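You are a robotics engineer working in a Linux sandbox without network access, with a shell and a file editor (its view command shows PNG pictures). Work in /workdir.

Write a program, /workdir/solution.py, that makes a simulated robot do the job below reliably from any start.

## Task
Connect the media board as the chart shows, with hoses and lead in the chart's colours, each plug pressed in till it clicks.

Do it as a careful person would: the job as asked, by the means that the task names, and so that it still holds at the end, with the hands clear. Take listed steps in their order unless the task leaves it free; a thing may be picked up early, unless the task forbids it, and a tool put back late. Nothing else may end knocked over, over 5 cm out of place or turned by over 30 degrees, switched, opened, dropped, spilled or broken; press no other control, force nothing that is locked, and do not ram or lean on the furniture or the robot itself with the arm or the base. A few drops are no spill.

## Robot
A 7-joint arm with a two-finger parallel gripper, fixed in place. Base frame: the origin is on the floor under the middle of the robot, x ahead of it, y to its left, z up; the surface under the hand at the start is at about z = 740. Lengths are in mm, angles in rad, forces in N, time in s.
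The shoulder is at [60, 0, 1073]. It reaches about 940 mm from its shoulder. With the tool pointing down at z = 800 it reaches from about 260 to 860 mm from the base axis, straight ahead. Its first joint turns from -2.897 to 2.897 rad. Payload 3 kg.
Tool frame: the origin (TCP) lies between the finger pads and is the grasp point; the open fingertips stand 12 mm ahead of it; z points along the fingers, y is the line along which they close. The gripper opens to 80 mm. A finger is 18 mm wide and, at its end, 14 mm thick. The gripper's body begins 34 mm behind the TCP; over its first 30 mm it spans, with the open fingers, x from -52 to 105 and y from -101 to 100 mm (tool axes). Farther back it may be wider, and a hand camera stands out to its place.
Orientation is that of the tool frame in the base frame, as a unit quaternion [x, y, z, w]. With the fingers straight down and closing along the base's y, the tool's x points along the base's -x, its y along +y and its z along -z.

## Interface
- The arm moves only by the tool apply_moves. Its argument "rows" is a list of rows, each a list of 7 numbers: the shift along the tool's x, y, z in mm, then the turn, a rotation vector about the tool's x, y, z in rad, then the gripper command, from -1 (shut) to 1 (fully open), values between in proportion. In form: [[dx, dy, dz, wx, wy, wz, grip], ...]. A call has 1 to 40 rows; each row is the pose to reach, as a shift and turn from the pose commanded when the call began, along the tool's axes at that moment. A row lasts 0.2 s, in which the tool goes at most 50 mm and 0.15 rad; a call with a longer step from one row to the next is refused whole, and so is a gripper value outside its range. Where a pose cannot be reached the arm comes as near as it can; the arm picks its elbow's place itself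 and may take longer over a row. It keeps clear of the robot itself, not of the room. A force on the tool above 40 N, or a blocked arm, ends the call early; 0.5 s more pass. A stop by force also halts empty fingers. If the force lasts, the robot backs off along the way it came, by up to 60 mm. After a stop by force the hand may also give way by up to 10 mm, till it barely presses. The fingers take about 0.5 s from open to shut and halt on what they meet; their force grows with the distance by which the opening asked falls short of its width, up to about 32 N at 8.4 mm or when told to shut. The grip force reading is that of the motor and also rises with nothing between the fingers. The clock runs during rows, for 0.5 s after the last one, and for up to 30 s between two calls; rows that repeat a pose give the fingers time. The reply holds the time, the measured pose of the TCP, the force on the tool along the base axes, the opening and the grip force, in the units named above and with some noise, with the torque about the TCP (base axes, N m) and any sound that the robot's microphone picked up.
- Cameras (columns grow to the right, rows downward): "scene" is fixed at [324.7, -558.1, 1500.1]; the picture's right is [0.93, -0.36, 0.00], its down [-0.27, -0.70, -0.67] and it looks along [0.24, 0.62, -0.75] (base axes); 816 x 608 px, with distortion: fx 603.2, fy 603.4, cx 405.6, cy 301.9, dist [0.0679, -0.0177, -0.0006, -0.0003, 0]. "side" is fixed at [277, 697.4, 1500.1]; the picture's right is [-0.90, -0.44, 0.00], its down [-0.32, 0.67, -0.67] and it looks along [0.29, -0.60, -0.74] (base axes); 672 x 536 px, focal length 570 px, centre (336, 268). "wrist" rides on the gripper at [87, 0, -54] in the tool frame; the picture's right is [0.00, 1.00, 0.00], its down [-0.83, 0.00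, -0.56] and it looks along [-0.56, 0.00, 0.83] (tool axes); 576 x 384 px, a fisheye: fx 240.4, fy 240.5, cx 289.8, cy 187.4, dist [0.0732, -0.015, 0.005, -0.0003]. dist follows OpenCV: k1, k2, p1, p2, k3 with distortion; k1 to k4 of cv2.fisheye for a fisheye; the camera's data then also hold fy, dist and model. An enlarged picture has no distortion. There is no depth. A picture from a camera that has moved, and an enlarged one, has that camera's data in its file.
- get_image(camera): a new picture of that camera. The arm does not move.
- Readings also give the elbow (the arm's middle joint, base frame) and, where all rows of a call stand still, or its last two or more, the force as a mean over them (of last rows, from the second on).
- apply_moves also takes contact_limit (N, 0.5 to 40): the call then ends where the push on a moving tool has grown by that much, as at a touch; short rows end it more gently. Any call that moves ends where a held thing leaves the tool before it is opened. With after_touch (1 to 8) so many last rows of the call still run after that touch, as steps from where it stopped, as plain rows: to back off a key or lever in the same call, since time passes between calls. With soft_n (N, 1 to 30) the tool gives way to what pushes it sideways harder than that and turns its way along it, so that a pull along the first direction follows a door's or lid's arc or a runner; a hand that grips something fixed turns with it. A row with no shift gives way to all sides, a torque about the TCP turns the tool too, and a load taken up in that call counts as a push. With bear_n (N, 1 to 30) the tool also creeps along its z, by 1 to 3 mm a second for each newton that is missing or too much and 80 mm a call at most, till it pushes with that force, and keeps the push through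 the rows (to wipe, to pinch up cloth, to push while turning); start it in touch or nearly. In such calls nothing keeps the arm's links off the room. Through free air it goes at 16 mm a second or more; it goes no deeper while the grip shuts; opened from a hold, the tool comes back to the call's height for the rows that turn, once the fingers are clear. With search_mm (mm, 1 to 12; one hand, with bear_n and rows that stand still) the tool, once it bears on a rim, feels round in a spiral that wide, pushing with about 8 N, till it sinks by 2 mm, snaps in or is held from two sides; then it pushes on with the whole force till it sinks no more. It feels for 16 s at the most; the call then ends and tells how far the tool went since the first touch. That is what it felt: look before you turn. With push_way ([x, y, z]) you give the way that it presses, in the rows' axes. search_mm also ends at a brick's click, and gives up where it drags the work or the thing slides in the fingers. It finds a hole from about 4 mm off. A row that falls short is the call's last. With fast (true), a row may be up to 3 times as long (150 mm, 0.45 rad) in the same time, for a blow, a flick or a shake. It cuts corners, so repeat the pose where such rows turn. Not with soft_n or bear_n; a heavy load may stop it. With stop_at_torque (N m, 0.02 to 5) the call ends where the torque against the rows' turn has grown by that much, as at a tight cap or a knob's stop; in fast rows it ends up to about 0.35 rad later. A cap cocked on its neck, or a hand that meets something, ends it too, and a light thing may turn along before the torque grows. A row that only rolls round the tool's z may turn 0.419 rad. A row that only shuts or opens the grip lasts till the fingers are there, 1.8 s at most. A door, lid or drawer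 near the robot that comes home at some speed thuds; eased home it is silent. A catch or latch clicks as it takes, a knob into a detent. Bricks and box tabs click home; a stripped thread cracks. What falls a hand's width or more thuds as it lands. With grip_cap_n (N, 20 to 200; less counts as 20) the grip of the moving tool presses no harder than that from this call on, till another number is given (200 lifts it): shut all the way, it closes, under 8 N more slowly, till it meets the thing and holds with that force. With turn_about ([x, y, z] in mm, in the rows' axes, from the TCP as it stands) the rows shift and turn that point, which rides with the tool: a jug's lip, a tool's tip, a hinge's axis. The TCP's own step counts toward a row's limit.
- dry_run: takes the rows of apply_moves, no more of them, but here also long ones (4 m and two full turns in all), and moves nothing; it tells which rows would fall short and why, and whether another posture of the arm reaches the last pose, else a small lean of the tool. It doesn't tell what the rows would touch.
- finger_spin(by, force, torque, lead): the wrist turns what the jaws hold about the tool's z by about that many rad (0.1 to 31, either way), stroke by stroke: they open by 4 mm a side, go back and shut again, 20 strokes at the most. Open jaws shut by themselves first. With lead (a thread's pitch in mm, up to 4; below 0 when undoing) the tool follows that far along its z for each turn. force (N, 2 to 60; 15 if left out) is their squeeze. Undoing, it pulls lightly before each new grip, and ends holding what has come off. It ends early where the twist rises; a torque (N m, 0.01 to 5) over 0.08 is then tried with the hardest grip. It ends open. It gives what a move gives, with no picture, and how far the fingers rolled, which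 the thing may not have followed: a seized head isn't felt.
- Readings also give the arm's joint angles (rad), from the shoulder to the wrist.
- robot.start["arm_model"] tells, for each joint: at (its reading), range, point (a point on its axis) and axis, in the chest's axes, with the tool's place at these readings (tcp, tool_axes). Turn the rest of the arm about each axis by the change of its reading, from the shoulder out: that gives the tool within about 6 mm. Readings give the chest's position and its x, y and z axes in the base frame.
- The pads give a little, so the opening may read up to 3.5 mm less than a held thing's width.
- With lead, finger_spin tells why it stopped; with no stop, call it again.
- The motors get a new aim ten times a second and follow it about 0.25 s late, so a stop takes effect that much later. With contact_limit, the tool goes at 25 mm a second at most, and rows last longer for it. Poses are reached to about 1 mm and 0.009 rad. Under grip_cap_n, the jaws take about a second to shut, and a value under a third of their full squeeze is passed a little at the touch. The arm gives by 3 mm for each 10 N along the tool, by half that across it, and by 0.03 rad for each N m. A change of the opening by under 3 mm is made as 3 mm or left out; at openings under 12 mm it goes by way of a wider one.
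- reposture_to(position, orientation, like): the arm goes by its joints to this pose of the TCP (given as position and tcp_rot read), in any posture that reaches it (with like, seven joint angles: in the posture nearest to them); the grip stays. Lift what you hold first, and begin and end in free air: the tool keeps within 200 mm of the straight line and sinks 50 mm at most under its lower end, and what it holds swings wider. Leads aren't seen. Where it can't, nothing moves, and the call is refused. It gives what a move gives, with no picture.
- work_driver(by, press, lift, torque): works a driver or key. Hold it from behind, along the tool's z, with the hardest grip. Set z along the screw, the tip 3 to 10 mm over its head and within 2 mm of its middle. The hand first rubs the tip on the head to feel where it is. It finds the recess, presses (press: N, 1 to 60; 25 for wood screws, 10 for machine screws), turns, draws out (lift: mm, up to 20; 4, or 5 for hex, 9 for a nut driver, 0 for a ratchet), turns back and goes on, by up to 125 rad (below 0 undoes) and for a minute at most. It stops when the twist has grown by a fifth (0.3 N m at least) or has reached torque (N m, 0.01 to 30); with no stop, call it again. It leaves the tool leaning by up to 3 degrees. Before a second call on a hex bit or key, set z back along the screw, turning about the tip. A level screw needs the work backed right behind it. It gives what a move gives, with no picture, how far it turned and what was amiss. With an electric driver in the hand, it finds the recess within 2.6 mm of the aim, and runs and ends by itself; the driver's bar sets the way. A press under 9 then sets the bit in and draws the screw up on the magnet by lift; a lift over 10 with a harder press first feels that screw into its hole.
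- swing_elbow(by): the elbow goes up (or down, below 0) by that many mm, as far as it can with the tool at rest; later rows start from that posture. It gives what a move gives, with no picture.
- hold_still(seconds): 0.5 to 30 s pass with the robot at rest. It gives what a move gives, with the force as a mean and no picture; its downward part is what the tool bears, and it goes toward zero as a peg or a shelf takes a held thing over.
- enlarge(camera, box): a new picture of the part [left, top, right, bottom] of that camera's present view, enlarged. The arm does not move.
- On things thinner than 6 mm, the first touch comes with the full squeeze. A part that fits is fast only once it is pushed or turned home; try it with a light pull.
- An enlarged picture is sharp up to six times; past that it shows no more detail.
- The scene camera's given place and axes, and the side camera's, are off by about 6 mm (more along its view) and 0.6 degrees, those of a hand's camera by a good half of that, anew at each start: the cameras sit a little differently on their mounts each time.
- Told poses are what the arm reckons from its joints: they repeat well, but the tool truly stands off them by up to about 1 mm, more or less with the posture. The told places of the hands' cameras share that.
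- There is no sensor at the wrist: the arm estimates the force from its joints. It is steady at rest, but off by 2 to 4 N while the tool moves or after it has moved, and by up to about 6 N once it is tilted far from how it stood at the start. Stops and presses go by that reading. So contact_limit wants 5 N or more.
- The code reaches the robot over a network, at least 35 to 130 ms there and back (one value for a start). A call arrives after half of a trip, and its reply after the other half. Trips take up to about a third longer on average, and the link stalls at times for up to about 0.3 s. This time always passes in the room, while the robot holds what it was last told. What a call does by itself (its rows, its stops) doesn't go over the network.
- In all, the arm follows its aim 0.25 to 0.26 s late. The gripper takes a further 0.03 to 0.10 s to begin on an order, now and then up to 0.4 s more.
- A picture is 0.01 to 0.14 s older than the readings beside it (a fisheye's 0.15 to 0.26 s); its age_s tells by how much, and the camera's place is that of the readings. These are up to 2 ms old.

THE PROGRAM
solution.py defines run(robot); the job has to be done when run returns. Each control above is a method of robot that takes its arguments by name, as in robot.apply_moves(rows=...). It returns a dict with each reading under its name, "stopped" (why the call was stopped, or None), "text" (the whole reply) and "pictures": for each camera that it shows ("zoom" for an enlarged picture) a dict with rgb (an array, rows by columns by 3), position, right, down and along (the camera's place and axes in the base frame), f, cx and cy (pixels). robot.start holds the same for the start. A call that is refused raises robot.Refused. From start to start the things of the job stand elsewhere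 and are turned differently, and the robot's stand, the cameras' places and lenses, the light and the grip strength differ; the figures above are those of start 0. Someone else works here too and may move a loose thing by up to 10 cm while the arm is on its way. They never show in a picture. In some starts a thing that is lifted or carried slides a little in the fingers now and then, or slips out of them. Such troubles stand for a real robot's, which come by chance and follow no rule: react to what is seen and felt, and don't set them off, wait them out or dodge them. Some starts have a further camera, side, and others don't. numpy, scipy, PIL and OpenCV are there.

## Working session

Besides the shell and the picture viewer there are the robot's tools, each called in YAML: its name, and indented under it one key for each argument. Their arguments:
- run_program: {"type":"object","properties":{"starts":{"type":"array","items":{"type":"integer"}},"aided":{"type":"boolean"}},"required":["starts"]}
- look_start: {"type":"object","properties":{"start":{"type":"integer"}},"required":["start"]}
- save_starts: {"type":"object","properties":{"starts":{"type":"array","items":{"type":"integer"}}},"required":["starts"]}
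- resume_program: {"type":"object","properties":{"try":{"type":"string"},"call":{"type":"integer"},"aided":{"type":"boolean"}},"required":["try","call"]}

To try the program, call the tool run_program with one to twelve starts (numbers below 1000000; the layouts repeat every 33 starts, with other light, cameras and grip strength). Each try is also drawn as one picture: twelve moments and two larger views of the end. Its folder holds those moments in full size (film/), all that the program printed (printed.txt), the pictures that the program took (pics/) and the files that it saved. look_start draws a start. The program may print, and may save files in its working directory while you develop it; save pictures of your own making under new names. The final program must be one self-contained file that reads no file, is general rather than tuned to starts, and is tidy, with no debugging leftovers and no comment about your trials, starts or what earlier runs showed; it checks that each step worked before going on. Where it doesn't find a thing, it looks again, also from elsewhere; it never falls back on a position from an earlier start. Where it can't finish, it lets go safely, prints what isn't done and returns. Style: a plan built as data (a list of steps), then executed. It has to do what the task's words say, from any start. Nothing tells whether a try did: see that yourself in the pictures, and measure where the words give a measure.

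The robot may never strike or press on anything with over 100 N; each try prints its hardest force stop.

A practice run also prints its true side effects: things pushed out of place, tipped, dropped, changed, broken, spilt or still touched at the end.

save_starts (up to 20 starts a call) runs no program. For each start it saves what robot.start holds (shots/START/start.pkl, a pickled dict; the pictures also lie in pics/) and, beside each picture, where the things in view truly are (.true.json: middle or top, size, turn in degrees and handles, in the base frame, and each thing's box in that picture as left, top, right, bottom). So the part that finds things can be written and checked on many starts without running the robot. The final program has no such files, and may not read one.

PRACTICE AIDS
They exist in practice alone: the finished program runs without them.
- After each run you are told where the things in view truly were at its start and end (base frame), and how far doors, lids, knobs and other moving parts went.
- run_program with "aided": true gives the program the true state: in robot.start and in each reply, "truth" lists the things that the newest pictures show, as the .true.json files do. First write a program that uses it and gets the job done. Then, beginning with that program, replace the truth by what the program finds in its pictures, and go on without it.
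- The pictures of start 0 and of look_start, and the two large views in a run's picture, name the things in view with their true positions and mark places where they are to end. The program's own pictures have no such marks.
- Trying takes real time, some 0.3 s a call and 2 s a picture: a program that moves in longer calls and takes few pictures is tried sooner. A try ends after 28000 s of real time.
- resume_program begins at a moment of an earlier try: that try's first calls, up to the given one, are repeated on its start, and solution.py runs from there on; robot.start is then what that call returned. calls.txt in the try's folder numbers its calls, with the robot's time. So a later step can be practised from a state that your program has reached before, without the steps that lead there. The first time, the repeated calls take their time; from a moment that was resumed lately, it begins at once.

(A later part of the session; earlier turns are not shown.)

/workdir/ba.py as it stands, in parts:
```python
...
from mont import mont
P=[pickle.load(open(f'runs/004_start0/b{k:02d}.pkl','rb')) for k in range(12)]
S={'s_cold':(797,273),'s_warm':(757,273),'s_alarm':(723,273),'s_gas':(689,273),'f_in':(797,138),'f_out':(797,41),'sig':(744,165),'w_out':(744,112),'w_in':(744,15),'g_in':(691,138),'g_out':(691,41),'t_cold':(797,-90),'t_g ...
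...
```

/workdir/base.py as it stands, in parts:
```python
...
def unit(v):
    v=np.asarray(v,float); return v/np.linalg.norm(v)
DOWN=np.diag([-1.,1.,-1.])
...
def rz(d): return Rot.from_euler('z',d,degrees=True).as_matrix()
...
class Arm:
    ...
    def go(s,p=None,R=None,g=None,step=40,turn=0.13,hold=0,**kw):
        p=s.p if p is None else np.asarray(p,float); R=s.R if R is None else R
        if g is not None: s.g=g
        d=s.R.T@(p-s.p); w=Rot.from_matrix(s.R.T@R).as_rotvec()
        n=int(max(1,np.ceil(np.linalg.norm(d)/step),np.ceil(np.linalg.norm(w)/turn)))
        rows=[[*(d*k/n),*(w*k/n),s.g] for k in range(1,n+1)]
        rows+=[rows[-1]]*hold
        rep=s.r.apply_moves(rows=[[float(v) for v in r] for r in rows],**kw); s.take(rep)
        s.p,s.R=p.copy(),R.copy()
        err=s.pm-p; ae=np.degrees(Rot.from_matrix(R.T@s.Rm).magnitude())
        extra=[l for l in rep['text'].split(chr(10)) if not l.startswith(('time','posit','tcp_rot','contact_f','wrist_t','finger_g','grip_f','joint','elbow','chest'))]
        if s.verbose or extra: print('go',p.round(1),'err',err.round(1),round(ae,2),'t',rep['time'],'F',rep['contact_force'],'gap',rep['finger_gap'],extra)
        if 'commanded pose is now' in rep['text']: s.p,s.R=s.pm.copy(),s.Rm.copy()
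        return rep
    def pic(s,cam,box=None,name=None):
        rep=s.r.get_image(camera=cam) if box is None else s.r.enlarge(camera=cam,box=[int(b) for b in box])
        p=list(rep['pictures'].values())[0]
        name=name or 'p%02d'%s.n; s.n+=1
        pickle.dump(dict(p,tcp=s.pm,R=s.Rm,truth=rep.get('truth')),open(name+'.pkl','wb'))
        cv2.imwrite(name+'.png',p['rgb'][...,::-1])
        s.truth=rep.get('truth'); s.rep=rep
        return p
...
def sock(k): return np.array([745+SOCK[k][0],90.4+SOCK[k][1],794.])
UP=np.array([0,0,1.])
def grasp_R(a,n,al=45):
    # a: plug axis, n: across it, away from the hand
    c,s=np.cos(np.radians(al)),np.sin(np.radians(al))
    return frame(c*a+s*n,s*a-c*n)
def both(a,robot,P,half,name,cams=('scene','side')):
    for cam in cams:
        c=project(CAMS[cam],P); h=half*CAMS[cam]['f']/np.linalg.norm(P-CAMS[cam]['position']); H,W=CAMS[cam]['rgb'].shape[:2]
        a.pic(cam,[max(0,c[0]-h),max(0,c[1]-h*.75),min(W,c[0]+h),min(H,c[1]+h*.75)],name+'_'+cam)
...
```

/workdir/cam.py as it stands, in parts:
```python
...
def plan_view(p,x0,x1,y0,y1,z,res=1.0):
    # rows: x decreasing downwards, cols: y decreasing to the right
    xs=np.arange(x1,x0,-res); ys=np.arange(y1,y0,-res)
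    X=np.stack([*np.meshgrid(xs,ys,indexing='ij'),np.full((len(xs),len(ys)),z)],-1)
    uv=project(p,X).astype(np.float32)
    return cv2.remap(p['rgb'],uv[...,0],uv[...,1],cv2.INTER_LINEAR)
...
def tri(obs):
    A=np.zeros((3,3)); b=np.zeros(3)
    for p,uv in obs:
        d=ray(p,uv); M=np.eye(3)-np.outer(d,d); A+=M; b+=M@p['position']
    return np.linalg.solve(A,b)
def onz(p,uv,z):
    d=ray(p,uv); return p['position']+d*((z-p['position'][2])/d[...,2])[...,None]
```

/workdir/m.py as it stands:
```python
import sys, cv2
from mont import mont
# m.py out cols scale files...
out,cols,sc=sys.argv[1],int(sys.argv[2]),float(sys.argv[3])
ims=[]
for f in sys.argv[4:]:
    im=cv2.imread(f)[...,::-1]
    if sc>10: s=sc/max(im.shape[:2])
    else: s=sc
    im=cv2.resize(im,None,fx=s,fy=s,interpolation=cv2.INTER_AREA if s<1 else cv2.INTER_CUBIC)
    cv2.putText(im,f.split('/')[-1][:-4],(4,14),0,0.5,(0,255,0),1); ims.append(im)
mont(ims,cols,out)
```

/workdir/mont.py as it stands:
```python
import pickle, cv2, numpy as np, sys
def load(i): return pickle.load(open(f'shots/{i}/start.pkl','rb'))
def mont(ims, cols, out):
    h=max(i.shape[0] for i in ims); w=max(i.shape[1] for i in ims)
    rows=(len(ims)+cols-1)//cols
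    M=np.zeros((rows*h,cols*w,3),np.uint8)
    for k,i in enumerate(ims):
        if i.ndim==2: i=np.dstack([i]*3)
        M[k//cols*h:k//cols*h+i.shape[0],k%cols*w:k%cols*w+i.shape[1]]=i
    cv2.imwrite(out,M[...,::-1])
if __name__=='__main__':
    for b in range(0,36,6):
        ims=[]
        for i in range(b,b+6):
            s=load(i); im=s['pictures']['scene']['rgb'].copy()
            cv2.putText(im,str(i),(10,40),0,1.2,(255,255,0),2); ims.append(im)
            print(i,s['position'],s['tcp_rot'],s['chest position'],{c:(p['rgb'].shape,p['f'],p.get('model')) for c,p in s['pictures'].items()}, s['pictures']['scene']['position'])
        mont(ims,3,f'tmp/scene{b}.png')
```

resume_program:
  try: "runs/005_start0"
  call: 17
  aided: true

```text
start 0: the program ran to its end; ended at 104 s after 78 calls; force stops 0; side effects: mb red3 a is still touched; picture: runs/006_start0/film.png
truly, at the start (base frame, mm): blue hose middle [487.0, -148.0, 744.0]; blue hose plug middle [492.0, 1.0, 747.0], turned 177.0 degrees; blue hose plug middle [482.0, -298.0, 747.0], turned 176.0 degrees; blue hose middle [633.0, 284.0, 744.0]; blue hose plug middle [637.0, 433.0, 747.0], turned 177.0 degrees; blue hose plug middle [629.0, 134.0, 747.0], turned 177.0 degrees; red hose middle [484.0, 300.0, 744.0]; red hose plug middle [497.0, 449.0, 747.0], turned 177.0 degrees; red hose plug middle [472.0, 151.0, 747.0], turned 176.0 degrees; red hose middle [576.0, -144.0, 744.0]; red hose plug middle [581.0, 6.0, 747.0], turned -180.0 degrees; red hose plug middle [571.0, -293.0, 747.0], turned 179.0 degrees; yellow hose middle [547.0, 308.0, 744.0]; yellow hose plug middle [567.0, 456.0, 747.0], turned 173.0 degrees; yellow hose plug middle [527.0, 160.0, 747.0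], turned 172.0 degrees; yellow hose middle [534.0, -55.0, 744.0]
truly, at the end (base frame, mm): blue hose middle [487.0, -148.0, 744.0]; blue hose plug middle [492.0, 1.0, 747.0], turned 177.0 degrees; blue hose plug middle [482.0, -298.0, 747.0], turned 176.0 degrees; blue hose middle [633.0, 284.0, 744.0]; blue hose plug middle [637.0, 433.0, 747.0], turned 177.0 degrees; blue hose plug middle [629.0, 134.0, 747.0], turned 177.0 degrees; red hose middle [484.0, 300.0, 744.0]; red hose plug middle [497.0, 449.0, 747.0], turned 177.0 degrees; red hose plug middle [472.0, 151.0, 747.0], turned 176.0 degrees; red hose middle [735.0, -62.0, 842.0]; red hose plug middle [753.0, 18.0, 821.0], turned 0.0 degrees; red hose plug middle [654.0, -139.0, 759.0], turned 154.0 degrees; yellow hose middle [547.0, 308.0, 744.0]; yellow hose plug middle [567.0, 456.0, 747.0], turned 173.0 degrees; yellow hose plug middle [527.0, 160.0, 747.0], turned 172.0 degrees; yellow hose middle [534.0, -55.0, 744.0]
, -1.25, 0.04]']
--- (0, 4.5) [0. 0. 0.] [1.1, -1.6, 0.0]
go [737.   22.9 822. ] err [-0.2  0.3  0.9] 0.12 t 79.9 F [1.8, -0.7, -0.8] gap 13.9 ['mean force: [1.81, -0.83, -0.81]']
2 [-0.2  4.7 -1.1] [1.8, -0.7, -0.8] 13.9
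go [737.   22.9 820. ] err [0.1 0.3 1.9] 0.18 t 81.1 F [0.5, -0.5, 1.6] gap 13.9 ['mean force: [0.7, 0.03, 1.52]']
4 [ 0.2  4.7 -2.1] [0.5, -0.5, 1.6] 13.9
go [737.   22.9 818. ] err [0.  0.3 3.9] 0.31 t 82.3 F [0.2, -0.3, 6.1] gap 13.9 ['mean force: [0.12, -0.25, 5.89]']
6 [ 0.1  4.7 -2.1] [0.2, -0.3, 6.1] 13.9
go [740.2  18.4 828.7] err [-0.2  0.3  1.2] 0.15 t 85.0 F [-0.1, -1.1, -1.2] gap 13.9 ['mean force: [0.16, -0.84, -1.11]']
--- (0, 0) [0. 6. 0.] [-0.1, -1.1, -1.2]
go [740.2  18.4 822.7] err [-0.8 -0.3  1. ] 0.15 t 86.6 F [0.7, 0.6, 1.2] gap 13.9 ['mean force: [0.67, 0.52, 1.19]']
2 [-0.8 -0.4 -1. ] [0.7, 0.6, 1.2] 13.9
go [740.2  18.4 820.7] err [-0.8 -0.4  0.9] 0.15 t 87.8 F [0.8, -1.6, -0.3] gap 13.9 ['mean force: [0.84, -1.64, -0.28]']
4 [-0.8 -0.5 -3.1] [0.8, -1.6, -0.3] 13.9
go [740.2  18.4 818.7] err [-0.1 -0.   1.4] 0.11 t 89.0 F [1.3, -1.5, 2.1] gap 13.9 ['mean force: [1.35, -1.1, 2.02]']
6 [-0.1 -0.1 -4.6] [1.3, -1.5, 2.1] 13.9
go [743.4  18.4 829. ] err [0.1 0.3 0.8] 0.35 t 91.7 F [-1.0, -0.3, -1.3] gap 13.9 ['mean force: [-0.69, -0.61, -1.36]']
--- (0, 0) [ 0. 12.  0.] [-1.0, -0.3, -1.3]
go [743.4  18.4 823. ] err [-0.   0.4  0.7] 0.35 t 93.2 F [-0.1, 0.7, 0.0] gap 13.9 ['mean force: [-0.04, 0.74, -0.02]']
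2 [-0.2  0.3 -1.3] [-0.1, 0.7, 0.0] 13.9
go [743.4  18.4 821. ] err [-0.  -0.   0.9] 0.35 t 94.4 F [0.9, 0.2, 0.7] gap 13.9 ['mean force: [0.84, 0.12, 0.46]']
4 [-0.2 -0.1 -3.1] [0.9, 0.2, 0.7] 13.9
go [743.4  18.4 819. ] err [ 0.2 -0.   2.2] 0.32 t 95.6 F [-0.1, -0.9, 4.1] gap 13.9 ['mean force: [-0.2, -0.91, 4.08]']
6 [ 0.1 -0.1 -3.8] [-0.1, -0.9, 4.1] 13.9
go [747.7  18.4 828.9] err [0.1 0.3 0.5] 0.24 t 98.5 F [-0.2, -1.0, 0.5] gap 13.9 ['mean force: [0.05, -0.81, -0.25]']
--- (0, 0) [ 0. 20.  0.] [-0.2, -1.0, 0.5]
go [747.7  18.4 822.9] err [-0.  -0.1  0.4] 0.17 t 100.1 F [-0.3, -0.5, 0.0] gap 13.9 ['mean force: [0.1, -0.74, -0.14]']
2 [-0.1 -0.1 -1.6] [-0.3, -0.5, 0.0] 13.9
go [747.7  18.4 820.9] err [ 0.1 -0.   1. ] 0.17 t 101.3 F [-0.9, 0.6, 1.8] gap 13.9 ['mean force: [-0.66, 0.4, 1.34]']
4 [ 0.  0. -3.] [-0.9, 0.6, 1.8] 13.9
go [747.7  18.4 818.9] err [-0.  -0.   2.9] 0.17 t 102.5 F [-2.0, 0.9, 5.6] gap 13.9 ['mean force: [-2.02, 0.81, 5.71]']
6 [-0.1  0.  -3.1] [-2.0, 0.9, 5.6] 13.9
wall 116.14716267585754
```

```bash
cd /workdir && sed -i "s/'elbow','chest'/'elbow','chest','mean f'/" base.py; grep -v '^go' runs/006_start0/printed.txt | paste - - - - ; grep -c sound runs/006_start0/printed.txt; python3 m.py tmp/a.png 7 280 runs/006_start0/t??.png
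```

```text
--- (0, 0) [0. 0. 0.] [-0.6, 0.0, -1.2]	2 [ 0.2 -0.2 -2.4] [-0.2, -0.2, -1.2] 14.3	4 [ 0.3  0.  -3.3] [0.8, -0.1, -0.2] 14.3	6 [ 0.3 -0.4 -4.5] [2.5, -0.4, 2.4] 14.3
--- (0, 1.5) [0. 0. 0.] [0.6, -0.2, -1.0]	2 [-0.4  1.5 -1.9] [0.7, 1.0, -1.7] 14.3	4 [-0.3  0.9 -3. ] [0.5, 0.2, 2.2] 14.3	6 [ 0.3 -0.4 -4.1] [1.9, -0.6, 3.8] 13.9
--- (0, 3) [0. 0. 0.] [-0.5, -1.6, -1.1]	2 [-0.1  2.4 -1.3] [0.0, -1.7, -0.7] 13.9	4 [ 0.3  2.5 -1.9] [-0.2, -0.8, 4.4] 13.9	6 [ 0.4  2.5 -1.9] [-0.4, -0.6, 7.7] 13.9
--- (1.5, 0) [0. 0. 0.] [-0.9, -0.5, -1.1]	2 [ 1.2  0.  -1.6] [-1.7, 0.9, -0.5] 13.9	4 [ 1.  -0.1 -3.4] [0.3, 1.0, -0.7] 13.9	6 [ 0.8 -0.5 -4.3] [-1.2, 1.4, 1.9] 13.9
--- (-1.5, 0) [0. 0. 0.] [-0.7, 0.8, -2.1]	2 [-1.4  0.1 -0.9] [0.2, 0.5, -0.7] 13.9	4 [-1.3  0.2 -2.4] [1.4, 0.4, 2.8] 13.9	6 [ 0.  -0.2 -3.4] [4.8, 0.3, 7.1] 13.9
--- (0, 0) [6. 0. 0.] [0.3, -0.5, -1.6]	2 [-0.1 -0.2 -1.6] [0.2, -0.6, -0.4] 13.9	4 [-0.2 -0.2 -3.5] [-0.3, -0.7, 0.1] 13.9	6 [-0.1 -0.  -4.6] [1.4, 0.0, 3.0] 13.9
--- (0, 0) [12.  0.  0.] [-0.3, -0.2, -1.0]	2 [-0.1  0.2 -0.9] [0.1, -0.8, -0.9] 13.9	4 [-0.2  0.2 -3.1] [1.2, 1.4, -1.8] 13.9	6 [-0.1 -0.  -4.1] [0.5, 1.3, 2.9] 13.9
--- (3, 0) [0. 0. 0.] [0.5, -0.8, -0.1]	2 [ 2.9 -0.4 -1.2] [-1.0, 0.0, -0.2] 13.9	4 [ 3.3 -0.2 -1.9] [-1.8, -0.1, 3.9] 13.9	6 [ 3.3 -0.2 -1.9] [-2.1, 0.1, 7.2] 13.9
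--- (-3, 0) [0. 0. 0.] [-0.1, 1.0, 0.1]	2 [-2.9 -0.2 -0.9] [-0.2, 0.9, -0.4] 13.9	4 [-2.9  0.1 -2. ] [0.2, -1.0, 0.4] 13.9	6 [-2.9  0.1 -2. ] [-0.4, -0.7, 4.7] 13.9
--- (0, 4.5) [0. 0. 0.] [1.1, -1.6, 0.0]	2 [-0.2  4.7 -1.1] [1.8, -0.7, -0.8] 13.9	4 [ 0.2  4.7 -2.1] [0.5, -0.5, 1.6] 13.9	6 [ 0.1  4.7 -2.1] [0.2, -0.3, 6.1] 13.9
--- (0, 0) [0. 6. 0.] [-0.1, -1.1, -1.2]	2 [-0.8 -0.4 -1. ] [0.7, 0.6, 1.2] 13.9	4 [-0.8 -0.5 -3.1] [0.8, -1.6, -0.3] 13.9	6 [-0.1 -0.1 -4.6] [1.3, -1.5, 2.1] 13.9
--- (0, 0) [ 0. 12.  0.] [-1.0, -0.3, -1.3]	2 [-0.2  0.3 -1.3] [-0.1, 0.7, 0.0] 13.9	4 [-0.2 -0.1 -3.1] [0.9, 0.2, 0.7] 13.9	6 [ 0.1 -0.1 -3.8] [-0.1, -0.9, 4.1] 13.9
--- (0, 0) [ 0. 20.  0.] [-0.2, -1.0, 0.5]	2 [-0.1 -0.1 -1.6] [-0.3, -0.5, 0.0] 13.9	4 [ 0.  0. -3.] [-0.9, 0.6, 1.8] 13.9	6 [-0.1  0.  -3.1] [-2.0, 0.9, 5.6] 13.9
wall 116.14716267585754			
0
```

View /workdir/tmp/a.png

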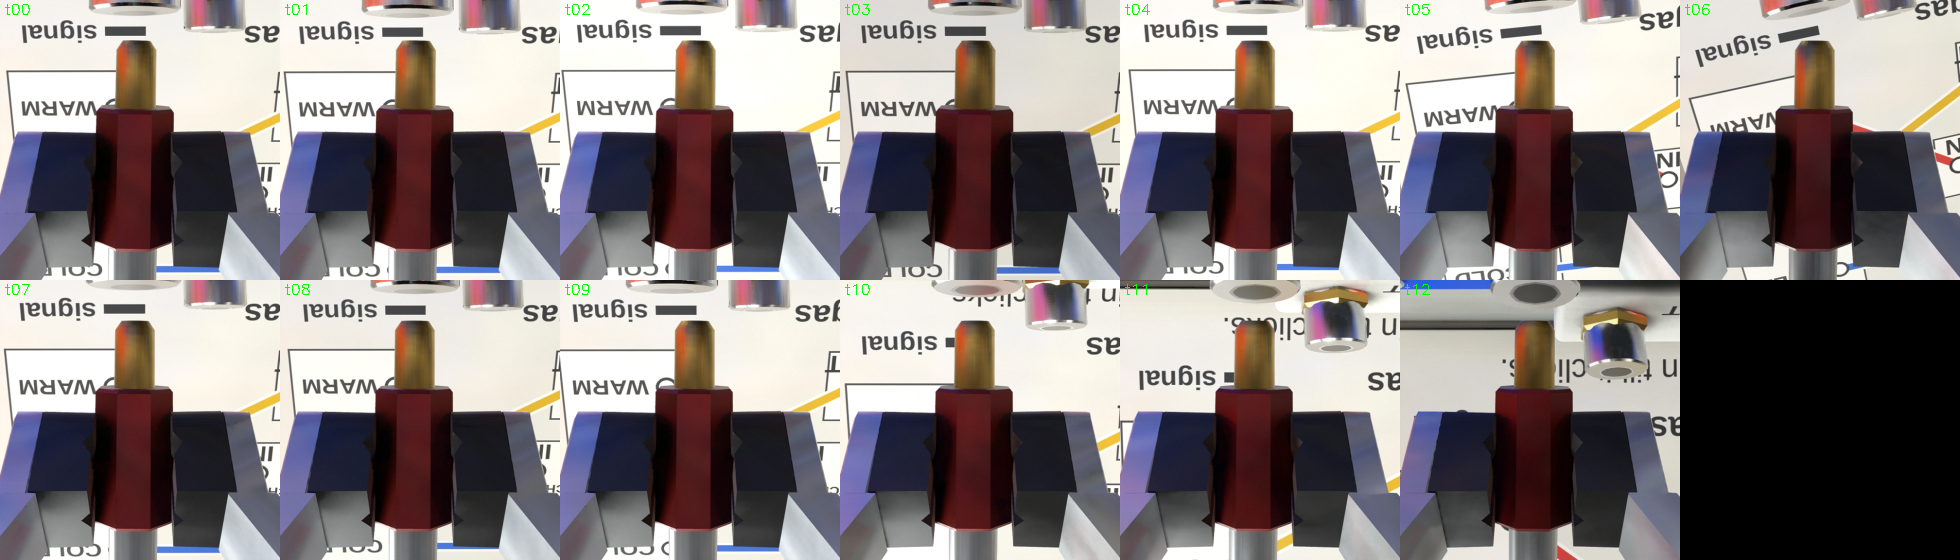

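```bash
cd /workdir && cat > exp1.py <<'E'
def press(a,T,S,tip):
    a.go(T+4*UP,hold=1)
    for d in (6,10,13,16,18,20,22,24):
        r=a.go(T-d*UP,step=2,hold=1); print(d,(a.pm+a.Rm@tip-S).round(1),a.last['contact_force'],a.last['finger_gap'])
        if 'click' in r['text']: print([ (k,v) for k,v in r.items() if k not in('truth','text')]); break
        if a.last['contact_force'][2]>25 or (d==6 and a.last['contact_force'][2]>6): break
def run(robot):
    a=Arm(robot); t0=time.time(); a.verbose=False
    h=np.array([1.,0,0]); R=grasp_R(-UP,h); S=sock('w_in')
    tip=R.T@(-30*UP+8*h); T=S-R@tip
    press(a,T,S,tip); a.pic('wrist',[230,200,350,320],'c0')
    for d in (14,11,9):
        r=a.go(T-d*UP,step=2,hold=1); print('pull',d,(a.pm+a.Rm@tip-S).round(1),a.last['contact_force'],a.last['finger_gap'])
    a.go(T-14*UP,hold=1); print(a.last['wrist_torque'])
    for d in (3,6,0):
        R2=rz(d)@R; a.go(S-R2@tip-14*UP,R2,hold=1); print('spin',d,a.last['wrist_torque'],a.last['finger_gap'],np.degrees(Rot.from_matrix(a.Rm@R.T).as_rotvec()).round(1))
    a.go(g=-0.3,hold=3); a.go(a.p-60*R[:,2]); a.go([600,-150,980],DOWN,hold=2)
    both(a,robot,S+[-50,-50,0],300,'c1')
    t=[t for t in a.truth if t['name'].startswith('red')]; print(t[3:])
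    pl=t[5]; az=np.radians(pl['yaw']+90); el=np.radians(pl['tilt'])
    ax=np.array([np.cos(az)*np.sin(el),np.sin(az)*np.sin(el),-abs(np.cos(el))]); print(ax)
    c=np.array(pl['centre'])-1.5*ax; n=unit(-UP+ax*ax[2]); R=grasp_R(ax,n); T=c-5*ax-8*n
    a.go(T-120*R[:,2],R,g=-0.1); a.pic('wrist',[190,100,390,300],'c2'); a.go(T-30*n); a.pic('wrist',[220,150,360,290],'c3')
    a.go(T,step=5,contact_limit=10); a.pic('wrist',[230,200,350,320],'c4'); a.go(g=-1,hold=2); a.pic('wrist',[230,200,350,320],'c5')
    a.go(T+80*UP); S=sock('t_warm'); h=unit([.5,1,0]); R=grasp_R(-UP,h); T=S-R@tip
    a.go(T+20*UP,R); a.pic('wrist',[230,200,350,320],'c6'); both(a,robot,S,200,'c6'); press(a,T,S,tip)
    a.go(T-14*UP); a.go(g=-0.3,hold=3); a.go(a.p-60*R[:,2]); a.go([560,-50,980],DOWN,hold=2)
    both(a,robot,S+[0,50,0],200,'c7')
    a.go([620,-280,950],DOWN,hold=2); a.pic('wrist',[190,50,390,250],'c8')
    print('wall',time.time()-t0)
E
cat cam.py base.py exp1.py > solution.py
```

```text
(no output)
```

resume_program:
  try: "runs/005_start0"
  call: 17
  aided: true

```text
start 0: the program ran to its end; ended at 73 s after 52 calls; force stops 0; side effects: none; picture: runs/007_start0/film.png
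truly, at the start (base frame, mm): blue hose middle [487.0, -148.0, 744.0]; blue hose plug middle [492.0, 1.0, 747.0], turned 177.0 degrees; blue hose plug middle [482.0, -298.0, 747.0], turned 176.0 degrees; blue hose middle [633.0, 284.0, 744.0]; blue hose plug middle [637.0, 433.0, 747.0], turned 177.0 degrees; blue hose plug middle [629.0, 134.0, 747.0], turned 177.0 degrees; red hose middle [484.0, 300.0, 744.0]; red hose plug middle [497.0, 449.0, 747.0], turned 177.0 degrees; red hose plug middle [472.0, 151.0, 747.0], turned 176.0 degrees; red hose middle [576.0, -144.0, 744.0]; red hose plug middle [581.0, 6.0, 747.0], turned -180.0 degrees; red hose plug middle [571.0, -293.0, 747.0], turned 179.0 degrees; yellow hose middle [547.0, 308.0, 744.0]; yellow hose plug middle [567.0, 456.0, 747.0], turned 173.0 degrees; yellow hose plug middle [527.0, 160.0, 747.0], turned 172.0 degrees; yellow hose middle [534.0, -55.0, 744.0]
truly, at the end (base frame, mm): blue hose middle [487.0, -148.0, 744.0]; blue hose plug middle [492.0, 1.0, 747.0], turned 177.0 degrees; blue hose plug middle [482.0, -298.0, 747.0], turned 176.0 degrees; blue hose middle [633.0, 284.0, 744.0]; blue hose plug middle [637.0, 433.0, 747.0], turned 177.0 degrees; blue hose plug middle [629.0, 134.0, 747.0], turned 177.0 degrees; red hose middle [484.0, 300.0, 744.0]; red hose plug middle [497.0, 449.0, 747.0], turned 177.0 degrees; red hose plug middle [472.0, 151.0, 747.0], turned 176.0 degrees; red hose middle [729.0, -37.0, 884.0]; red hose plug middle [745.0, 19.0, 805.0], turned 0.0 degrees; red hose plug middle [693.0, -88.0, 809.0], turned 154.0 degrees; yellow hose middle [547.0, 308.0, 744.0]; yellow hose plug middle [567.0, 456.0, 747.0], turned 173.0 degrees; yellow hose plug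 middle [527.0, 160.0, 747.0], turned 172.0 degrees; yellow hose middle [534.0, -55.0, 744.0]
6 [ 0.4 -0.7 -4.8] [2.2, -0.7, 2.1] 14.3
10 [ 0.5 -0.6 -8.3] [2.4, -0.8, 3.4] 14.3
13 [ 0.4 -0.5 -9.4] [2.8, -0.7, 8.9] 14.3
16 [  0.4  -0.6 -10.3] [1.9, 0.4, 13.5] 14.3
18 [  0.4  -0.6 -10.7] [2.1, 0.6, 16.1] 14.3
go [737.   18.4 804. ] err [ 0.3 -0.4  5. ] 0.3 t 25.6 F [-0.9, -0.1, 10.3] gap 13.9 ['heard: snap']
20 [  0.5  -0.4 -14.9] [-0.9, -0.1, 10.3] 13.9
22 [  0.5  -0.5 -14.9] [1.4, -0.4, 14.6] 13.9
24 [  0.5  -0.3 -15. ] [-1.7, 0.5, 19.3] 13.9
pull 14 [  0.4  -0.4 -14.9] [-0.2, -0.6, -3.8] 13.9
pull 11 [  0.4  -0.4 -14.5] [2.6, -2.2, -10.2] 13.9
pull 9 [  0.5  -0.2 -12.7] [3.1, -1.8, -9.8] 13.9
[0.19, -0.07, -0.02]
spin 3 [0.28, -0.18, -0.04] 13.9 [ 0.2 -0.   2.9]
spin 6 [-0.1, -0.14, -0.19] 13.9 [ 0.1 -0.1  6.1]
spin 0 [0.08, -0.12, -0.07] 13.9 [ 0.1 -0.   0.3]
[{'name': 'red hose', 'centre': [720.0, -65.0, 840.0], 'corners': [[666.0, -144.0, 775.0], [666.0, -144.0, 775.0], [746.0, 18.0, 826.0], [746.0, 18.0, 826.0]], 'top_z': 877.0}, {'name': 'red hose plug', 'centre': [745.0, 18.0, 805.0], 'size': [15.0, 15.0, 47.0], 'yaw': 0.0, 'tilt': 1, 'foot_top_z': [781.0, 828.0]}, {'name': 'red hose plug', 'centre': [655.0, -153.0, 759.0], 'size': [15.0, 15.0, 47.0], 'yaw': 148.0, 'tilt': 43, 'foot_top_z': [735.0, 783.0]}]
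[-0.36140407 -0.57836741 -0.7313537 ]
go [ 654.2 -154.2  769.2] err [-3.1 -5.7  4.2] 0.41 t 46.8 F [-0.4, -0.9, -1.1] gap 36.0 ["stopped in row 6: the force on the tool changed by as much as was asked; the commanded pose now lies on the row's line, as far along as the tool got"]
6 [-2.5 -5.  -0.7] [0.8, 0.8, -1.4] 13.6
10 [-2.3 -5.3 -4. ] [2.9, -1.3, 0.5] 13.6
13 [-2.1 -5.2 -5.4] [2.4, -1.1, 2.2] 13.6
16 [-2.  -5.2 -6.6] [1.2, -0.6, 8.6] 13.6
18 [-2.9 -6.1 -8.7] [0.7, -2.0, 7.3] 13.6
20 [-2.8 -6.1 -8.8] [0.1, -1.0, 11.7] 13.6
22 [-2.8 -6.1 -9. ] [-1.4, -0.8, 15.7] 13.6
24 [-2.1 -6.4 -9.7] [-1.5, -1.5, 20.7] 13.6
wall 59.79459524154663
```

```bash
cd /workdir && d=runs/007_start0; python3 m.py tmp/a.png 4 480 $d/{c0,c2,c3,c4,c5,c6,c8,c6_scene,c6_side,c7_scene,c7_side}.png
```

```text
(no output)
```

View /workdir/tmp/a.png

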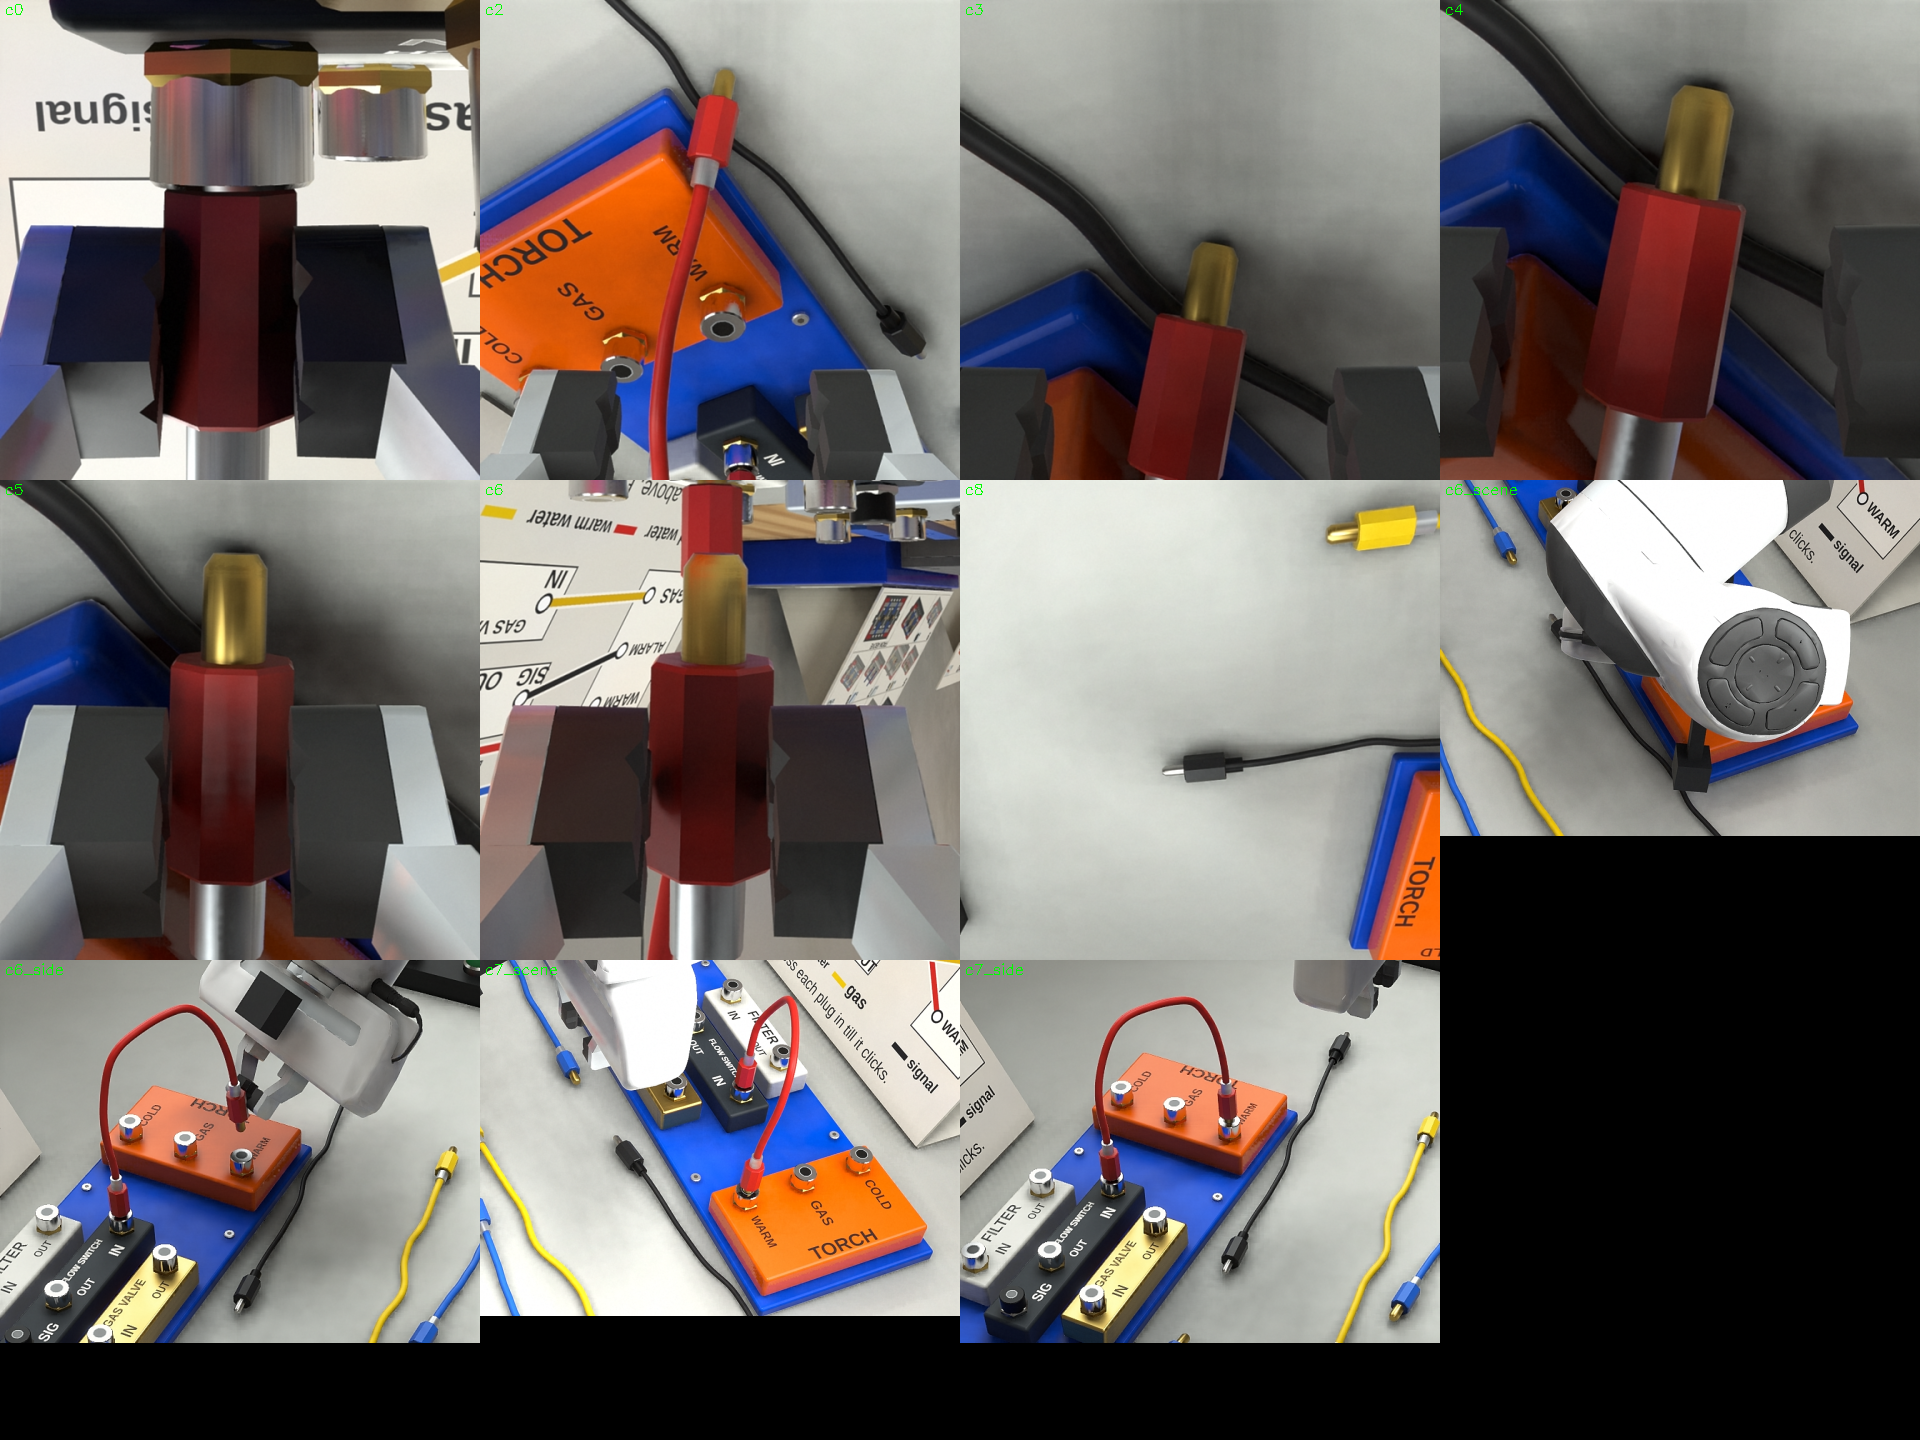

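```bash
cd /workdir && cat > t1.py <<'E'
import pickle; from cam import *; from base import *
from mont import *
x,S,obs=pickle.load(open('ba.pkl','rb'))
def fix(p,x):
    q=dict(p); R=np.column_stack([p['right'],p['down'],p['along']]); q['position']=p['position']+R@x[:3]
    R=R@Rot.from_rotvec(x[3:6]/100).as_matrix(); q['right'],q['down'],q['along']=R.T; return q
P=[fix(pickle.load(open(f'runs/004_start0/b{k:02d}.pkl','rb')),x) for k in range(12)]
C=np.array([745,90.4,0])
print('screw',tri([(P[3],(365,95)),(P[6],(448,687-576))])-C, tri([(P[3],(358,488)),(P[6],(32,761-576))])-C, tri([(P[5],(1313-1152,106)),(P[8],(1621-1152,909-576))])-C)
print('gv corner',tri([(P[3],(174,76)),(P[7],(1077-576,998-576))])-C, tri([(P[5],(1500-1152,84)),(P[7],(1049-576,610-576))])-C)
for n,i,uv in [('gv',7,(912-576,630-576)),('flow',3,(256,372)),('flow',3,(256,252)),('flow',5,(1422-1152,258)),('filt',3,(187,527)),('filt',3,(190,410)),('sup',6,(36,880-576)),('sup',6,(112,1099-576)),('sup',6,(505,1046-576)),('sup',6,(490,808-576)),('tor',8,(1195-1152,914-576)),('tor',8,(1644-1152,843-576))]:
    print(n,(onz(P[i],uv,778)-C).round(1))
for n,i,uv in [('plate',3,(300,62)),('plate',3,(300,512)),('plate',6,(506,1022-576))]: print(n,(onz(P[i],uv,750)-C).round(1))
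ims=[]
for i in range(33):
    s=load(i); p=max([s['pictures']['scene'],s['pictures']['side']],key=lambda p:p['position'][2])
    im=plan_view(p,500,1100,-600,600,745,2.0); h=cv2.cvtColor(im,cv2.COLOR_RGB2HSV)
    m=((abs(h[...,0].astype(int)-113)<8)&(h[...,1]>170)).astype(np.uint8); m=cv2.morphologyEx(m,cv2.MORPH_OPEN,np.ones((13,13)))
    r,c=np.nonzero(m); bx,by=1100-(r.min()+r.max()),600-(c.min()+c.max()); print((i,int(bx),int(by)),end='')
    im=plan_view(p,bx-20,bx+260,by-680,by+320,740,2.0)
    for d in (80,120,160,200): cv2.line(im,(0,(260-d)//2),(300,(260-d)//2),(0,255,0),1)
    cv2.putText(im,str(i),(10,130),0,.7,(255,255,0),2); ims.append(im)
mont(ims,4,'tmp/a.png')
s=load(0)['pictures']
print('chart',tri([(s['scene'],(756,159)),(s['side'],(163,41))])-C, tri([(s['scene'],(613,310)),(s['side'],(235,176))])-C)
s=load(6)['pictures']; print(onz(s['scene'],(553,87),740),onz(s['scene'],(672,159),740))
E
python3 t1.py
```

```text
screw [-68.66134112 125.59023336 754.17106768] [ 67.81991239 124.75182013 755.92421271] [ -68.33747932 -125.57695554  758.14949362]
gv corner [-72.81855415  66.43660799 775.05398159] [-71.73389556 -65.91920272 783.27376943]
gv [-35.2 -66.6 778. ]
flow [ 18.3  89.9 778. ]
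flow [-20.   90.4 778. ]
flow [-20.  -89.8 778. ]
filt [ 71.2  66.5 778. ]
filt [ 30.8  68.6 778. ]
sup [ 70.  157.2 778. ]
sup [ 71.  248.6 778. ]
sup [-73.1 250.1 778. ]
sup [-74.1 158.6 778. ]
tor [  72.4 -160.3  778. ]
tor [ -73.4 -159.2  778. ]
plate [-79.4 104.6 750. ]
plate [ 80.3 104.2 750. ]
plate [-80.  261.9 750. ]
(0, 741, 102)(1, 695, 178)(2, 799, 115)(3, 661, 110)(4, 801, 110)(5, 705, 19)(6, 673, 156)(7, 741, 155)(8, 747, 206)(9, 797, 160)(10, 753, 172)(11, 819, 172)(12, 699, 240)(13, 795, 101)(14, 700, 153)(15, 794, 177)(16, 698, 118)(17, 739, 250)(18, 801, 62)(19, 659, 148)(20, 813, 177)(21, 819, 105)(22, 754, 120)(23, 741, 217)(24, 734, 177)(25, 702, 61)(26, 745, 64)(27, 750, 256)(28, 794, 111)(29, 734, 151)(30, 782, 153)(31, 742, 107)(32, 692, 170)chart [ 269.82908456 -169.90389425 1007.52898621] [ 138.37605623 -154.51291016  739.57550685]
[ 766.45796433 -423.54214187  740.        ] [ 477.51030148 -431.2402323   740.        ]
```

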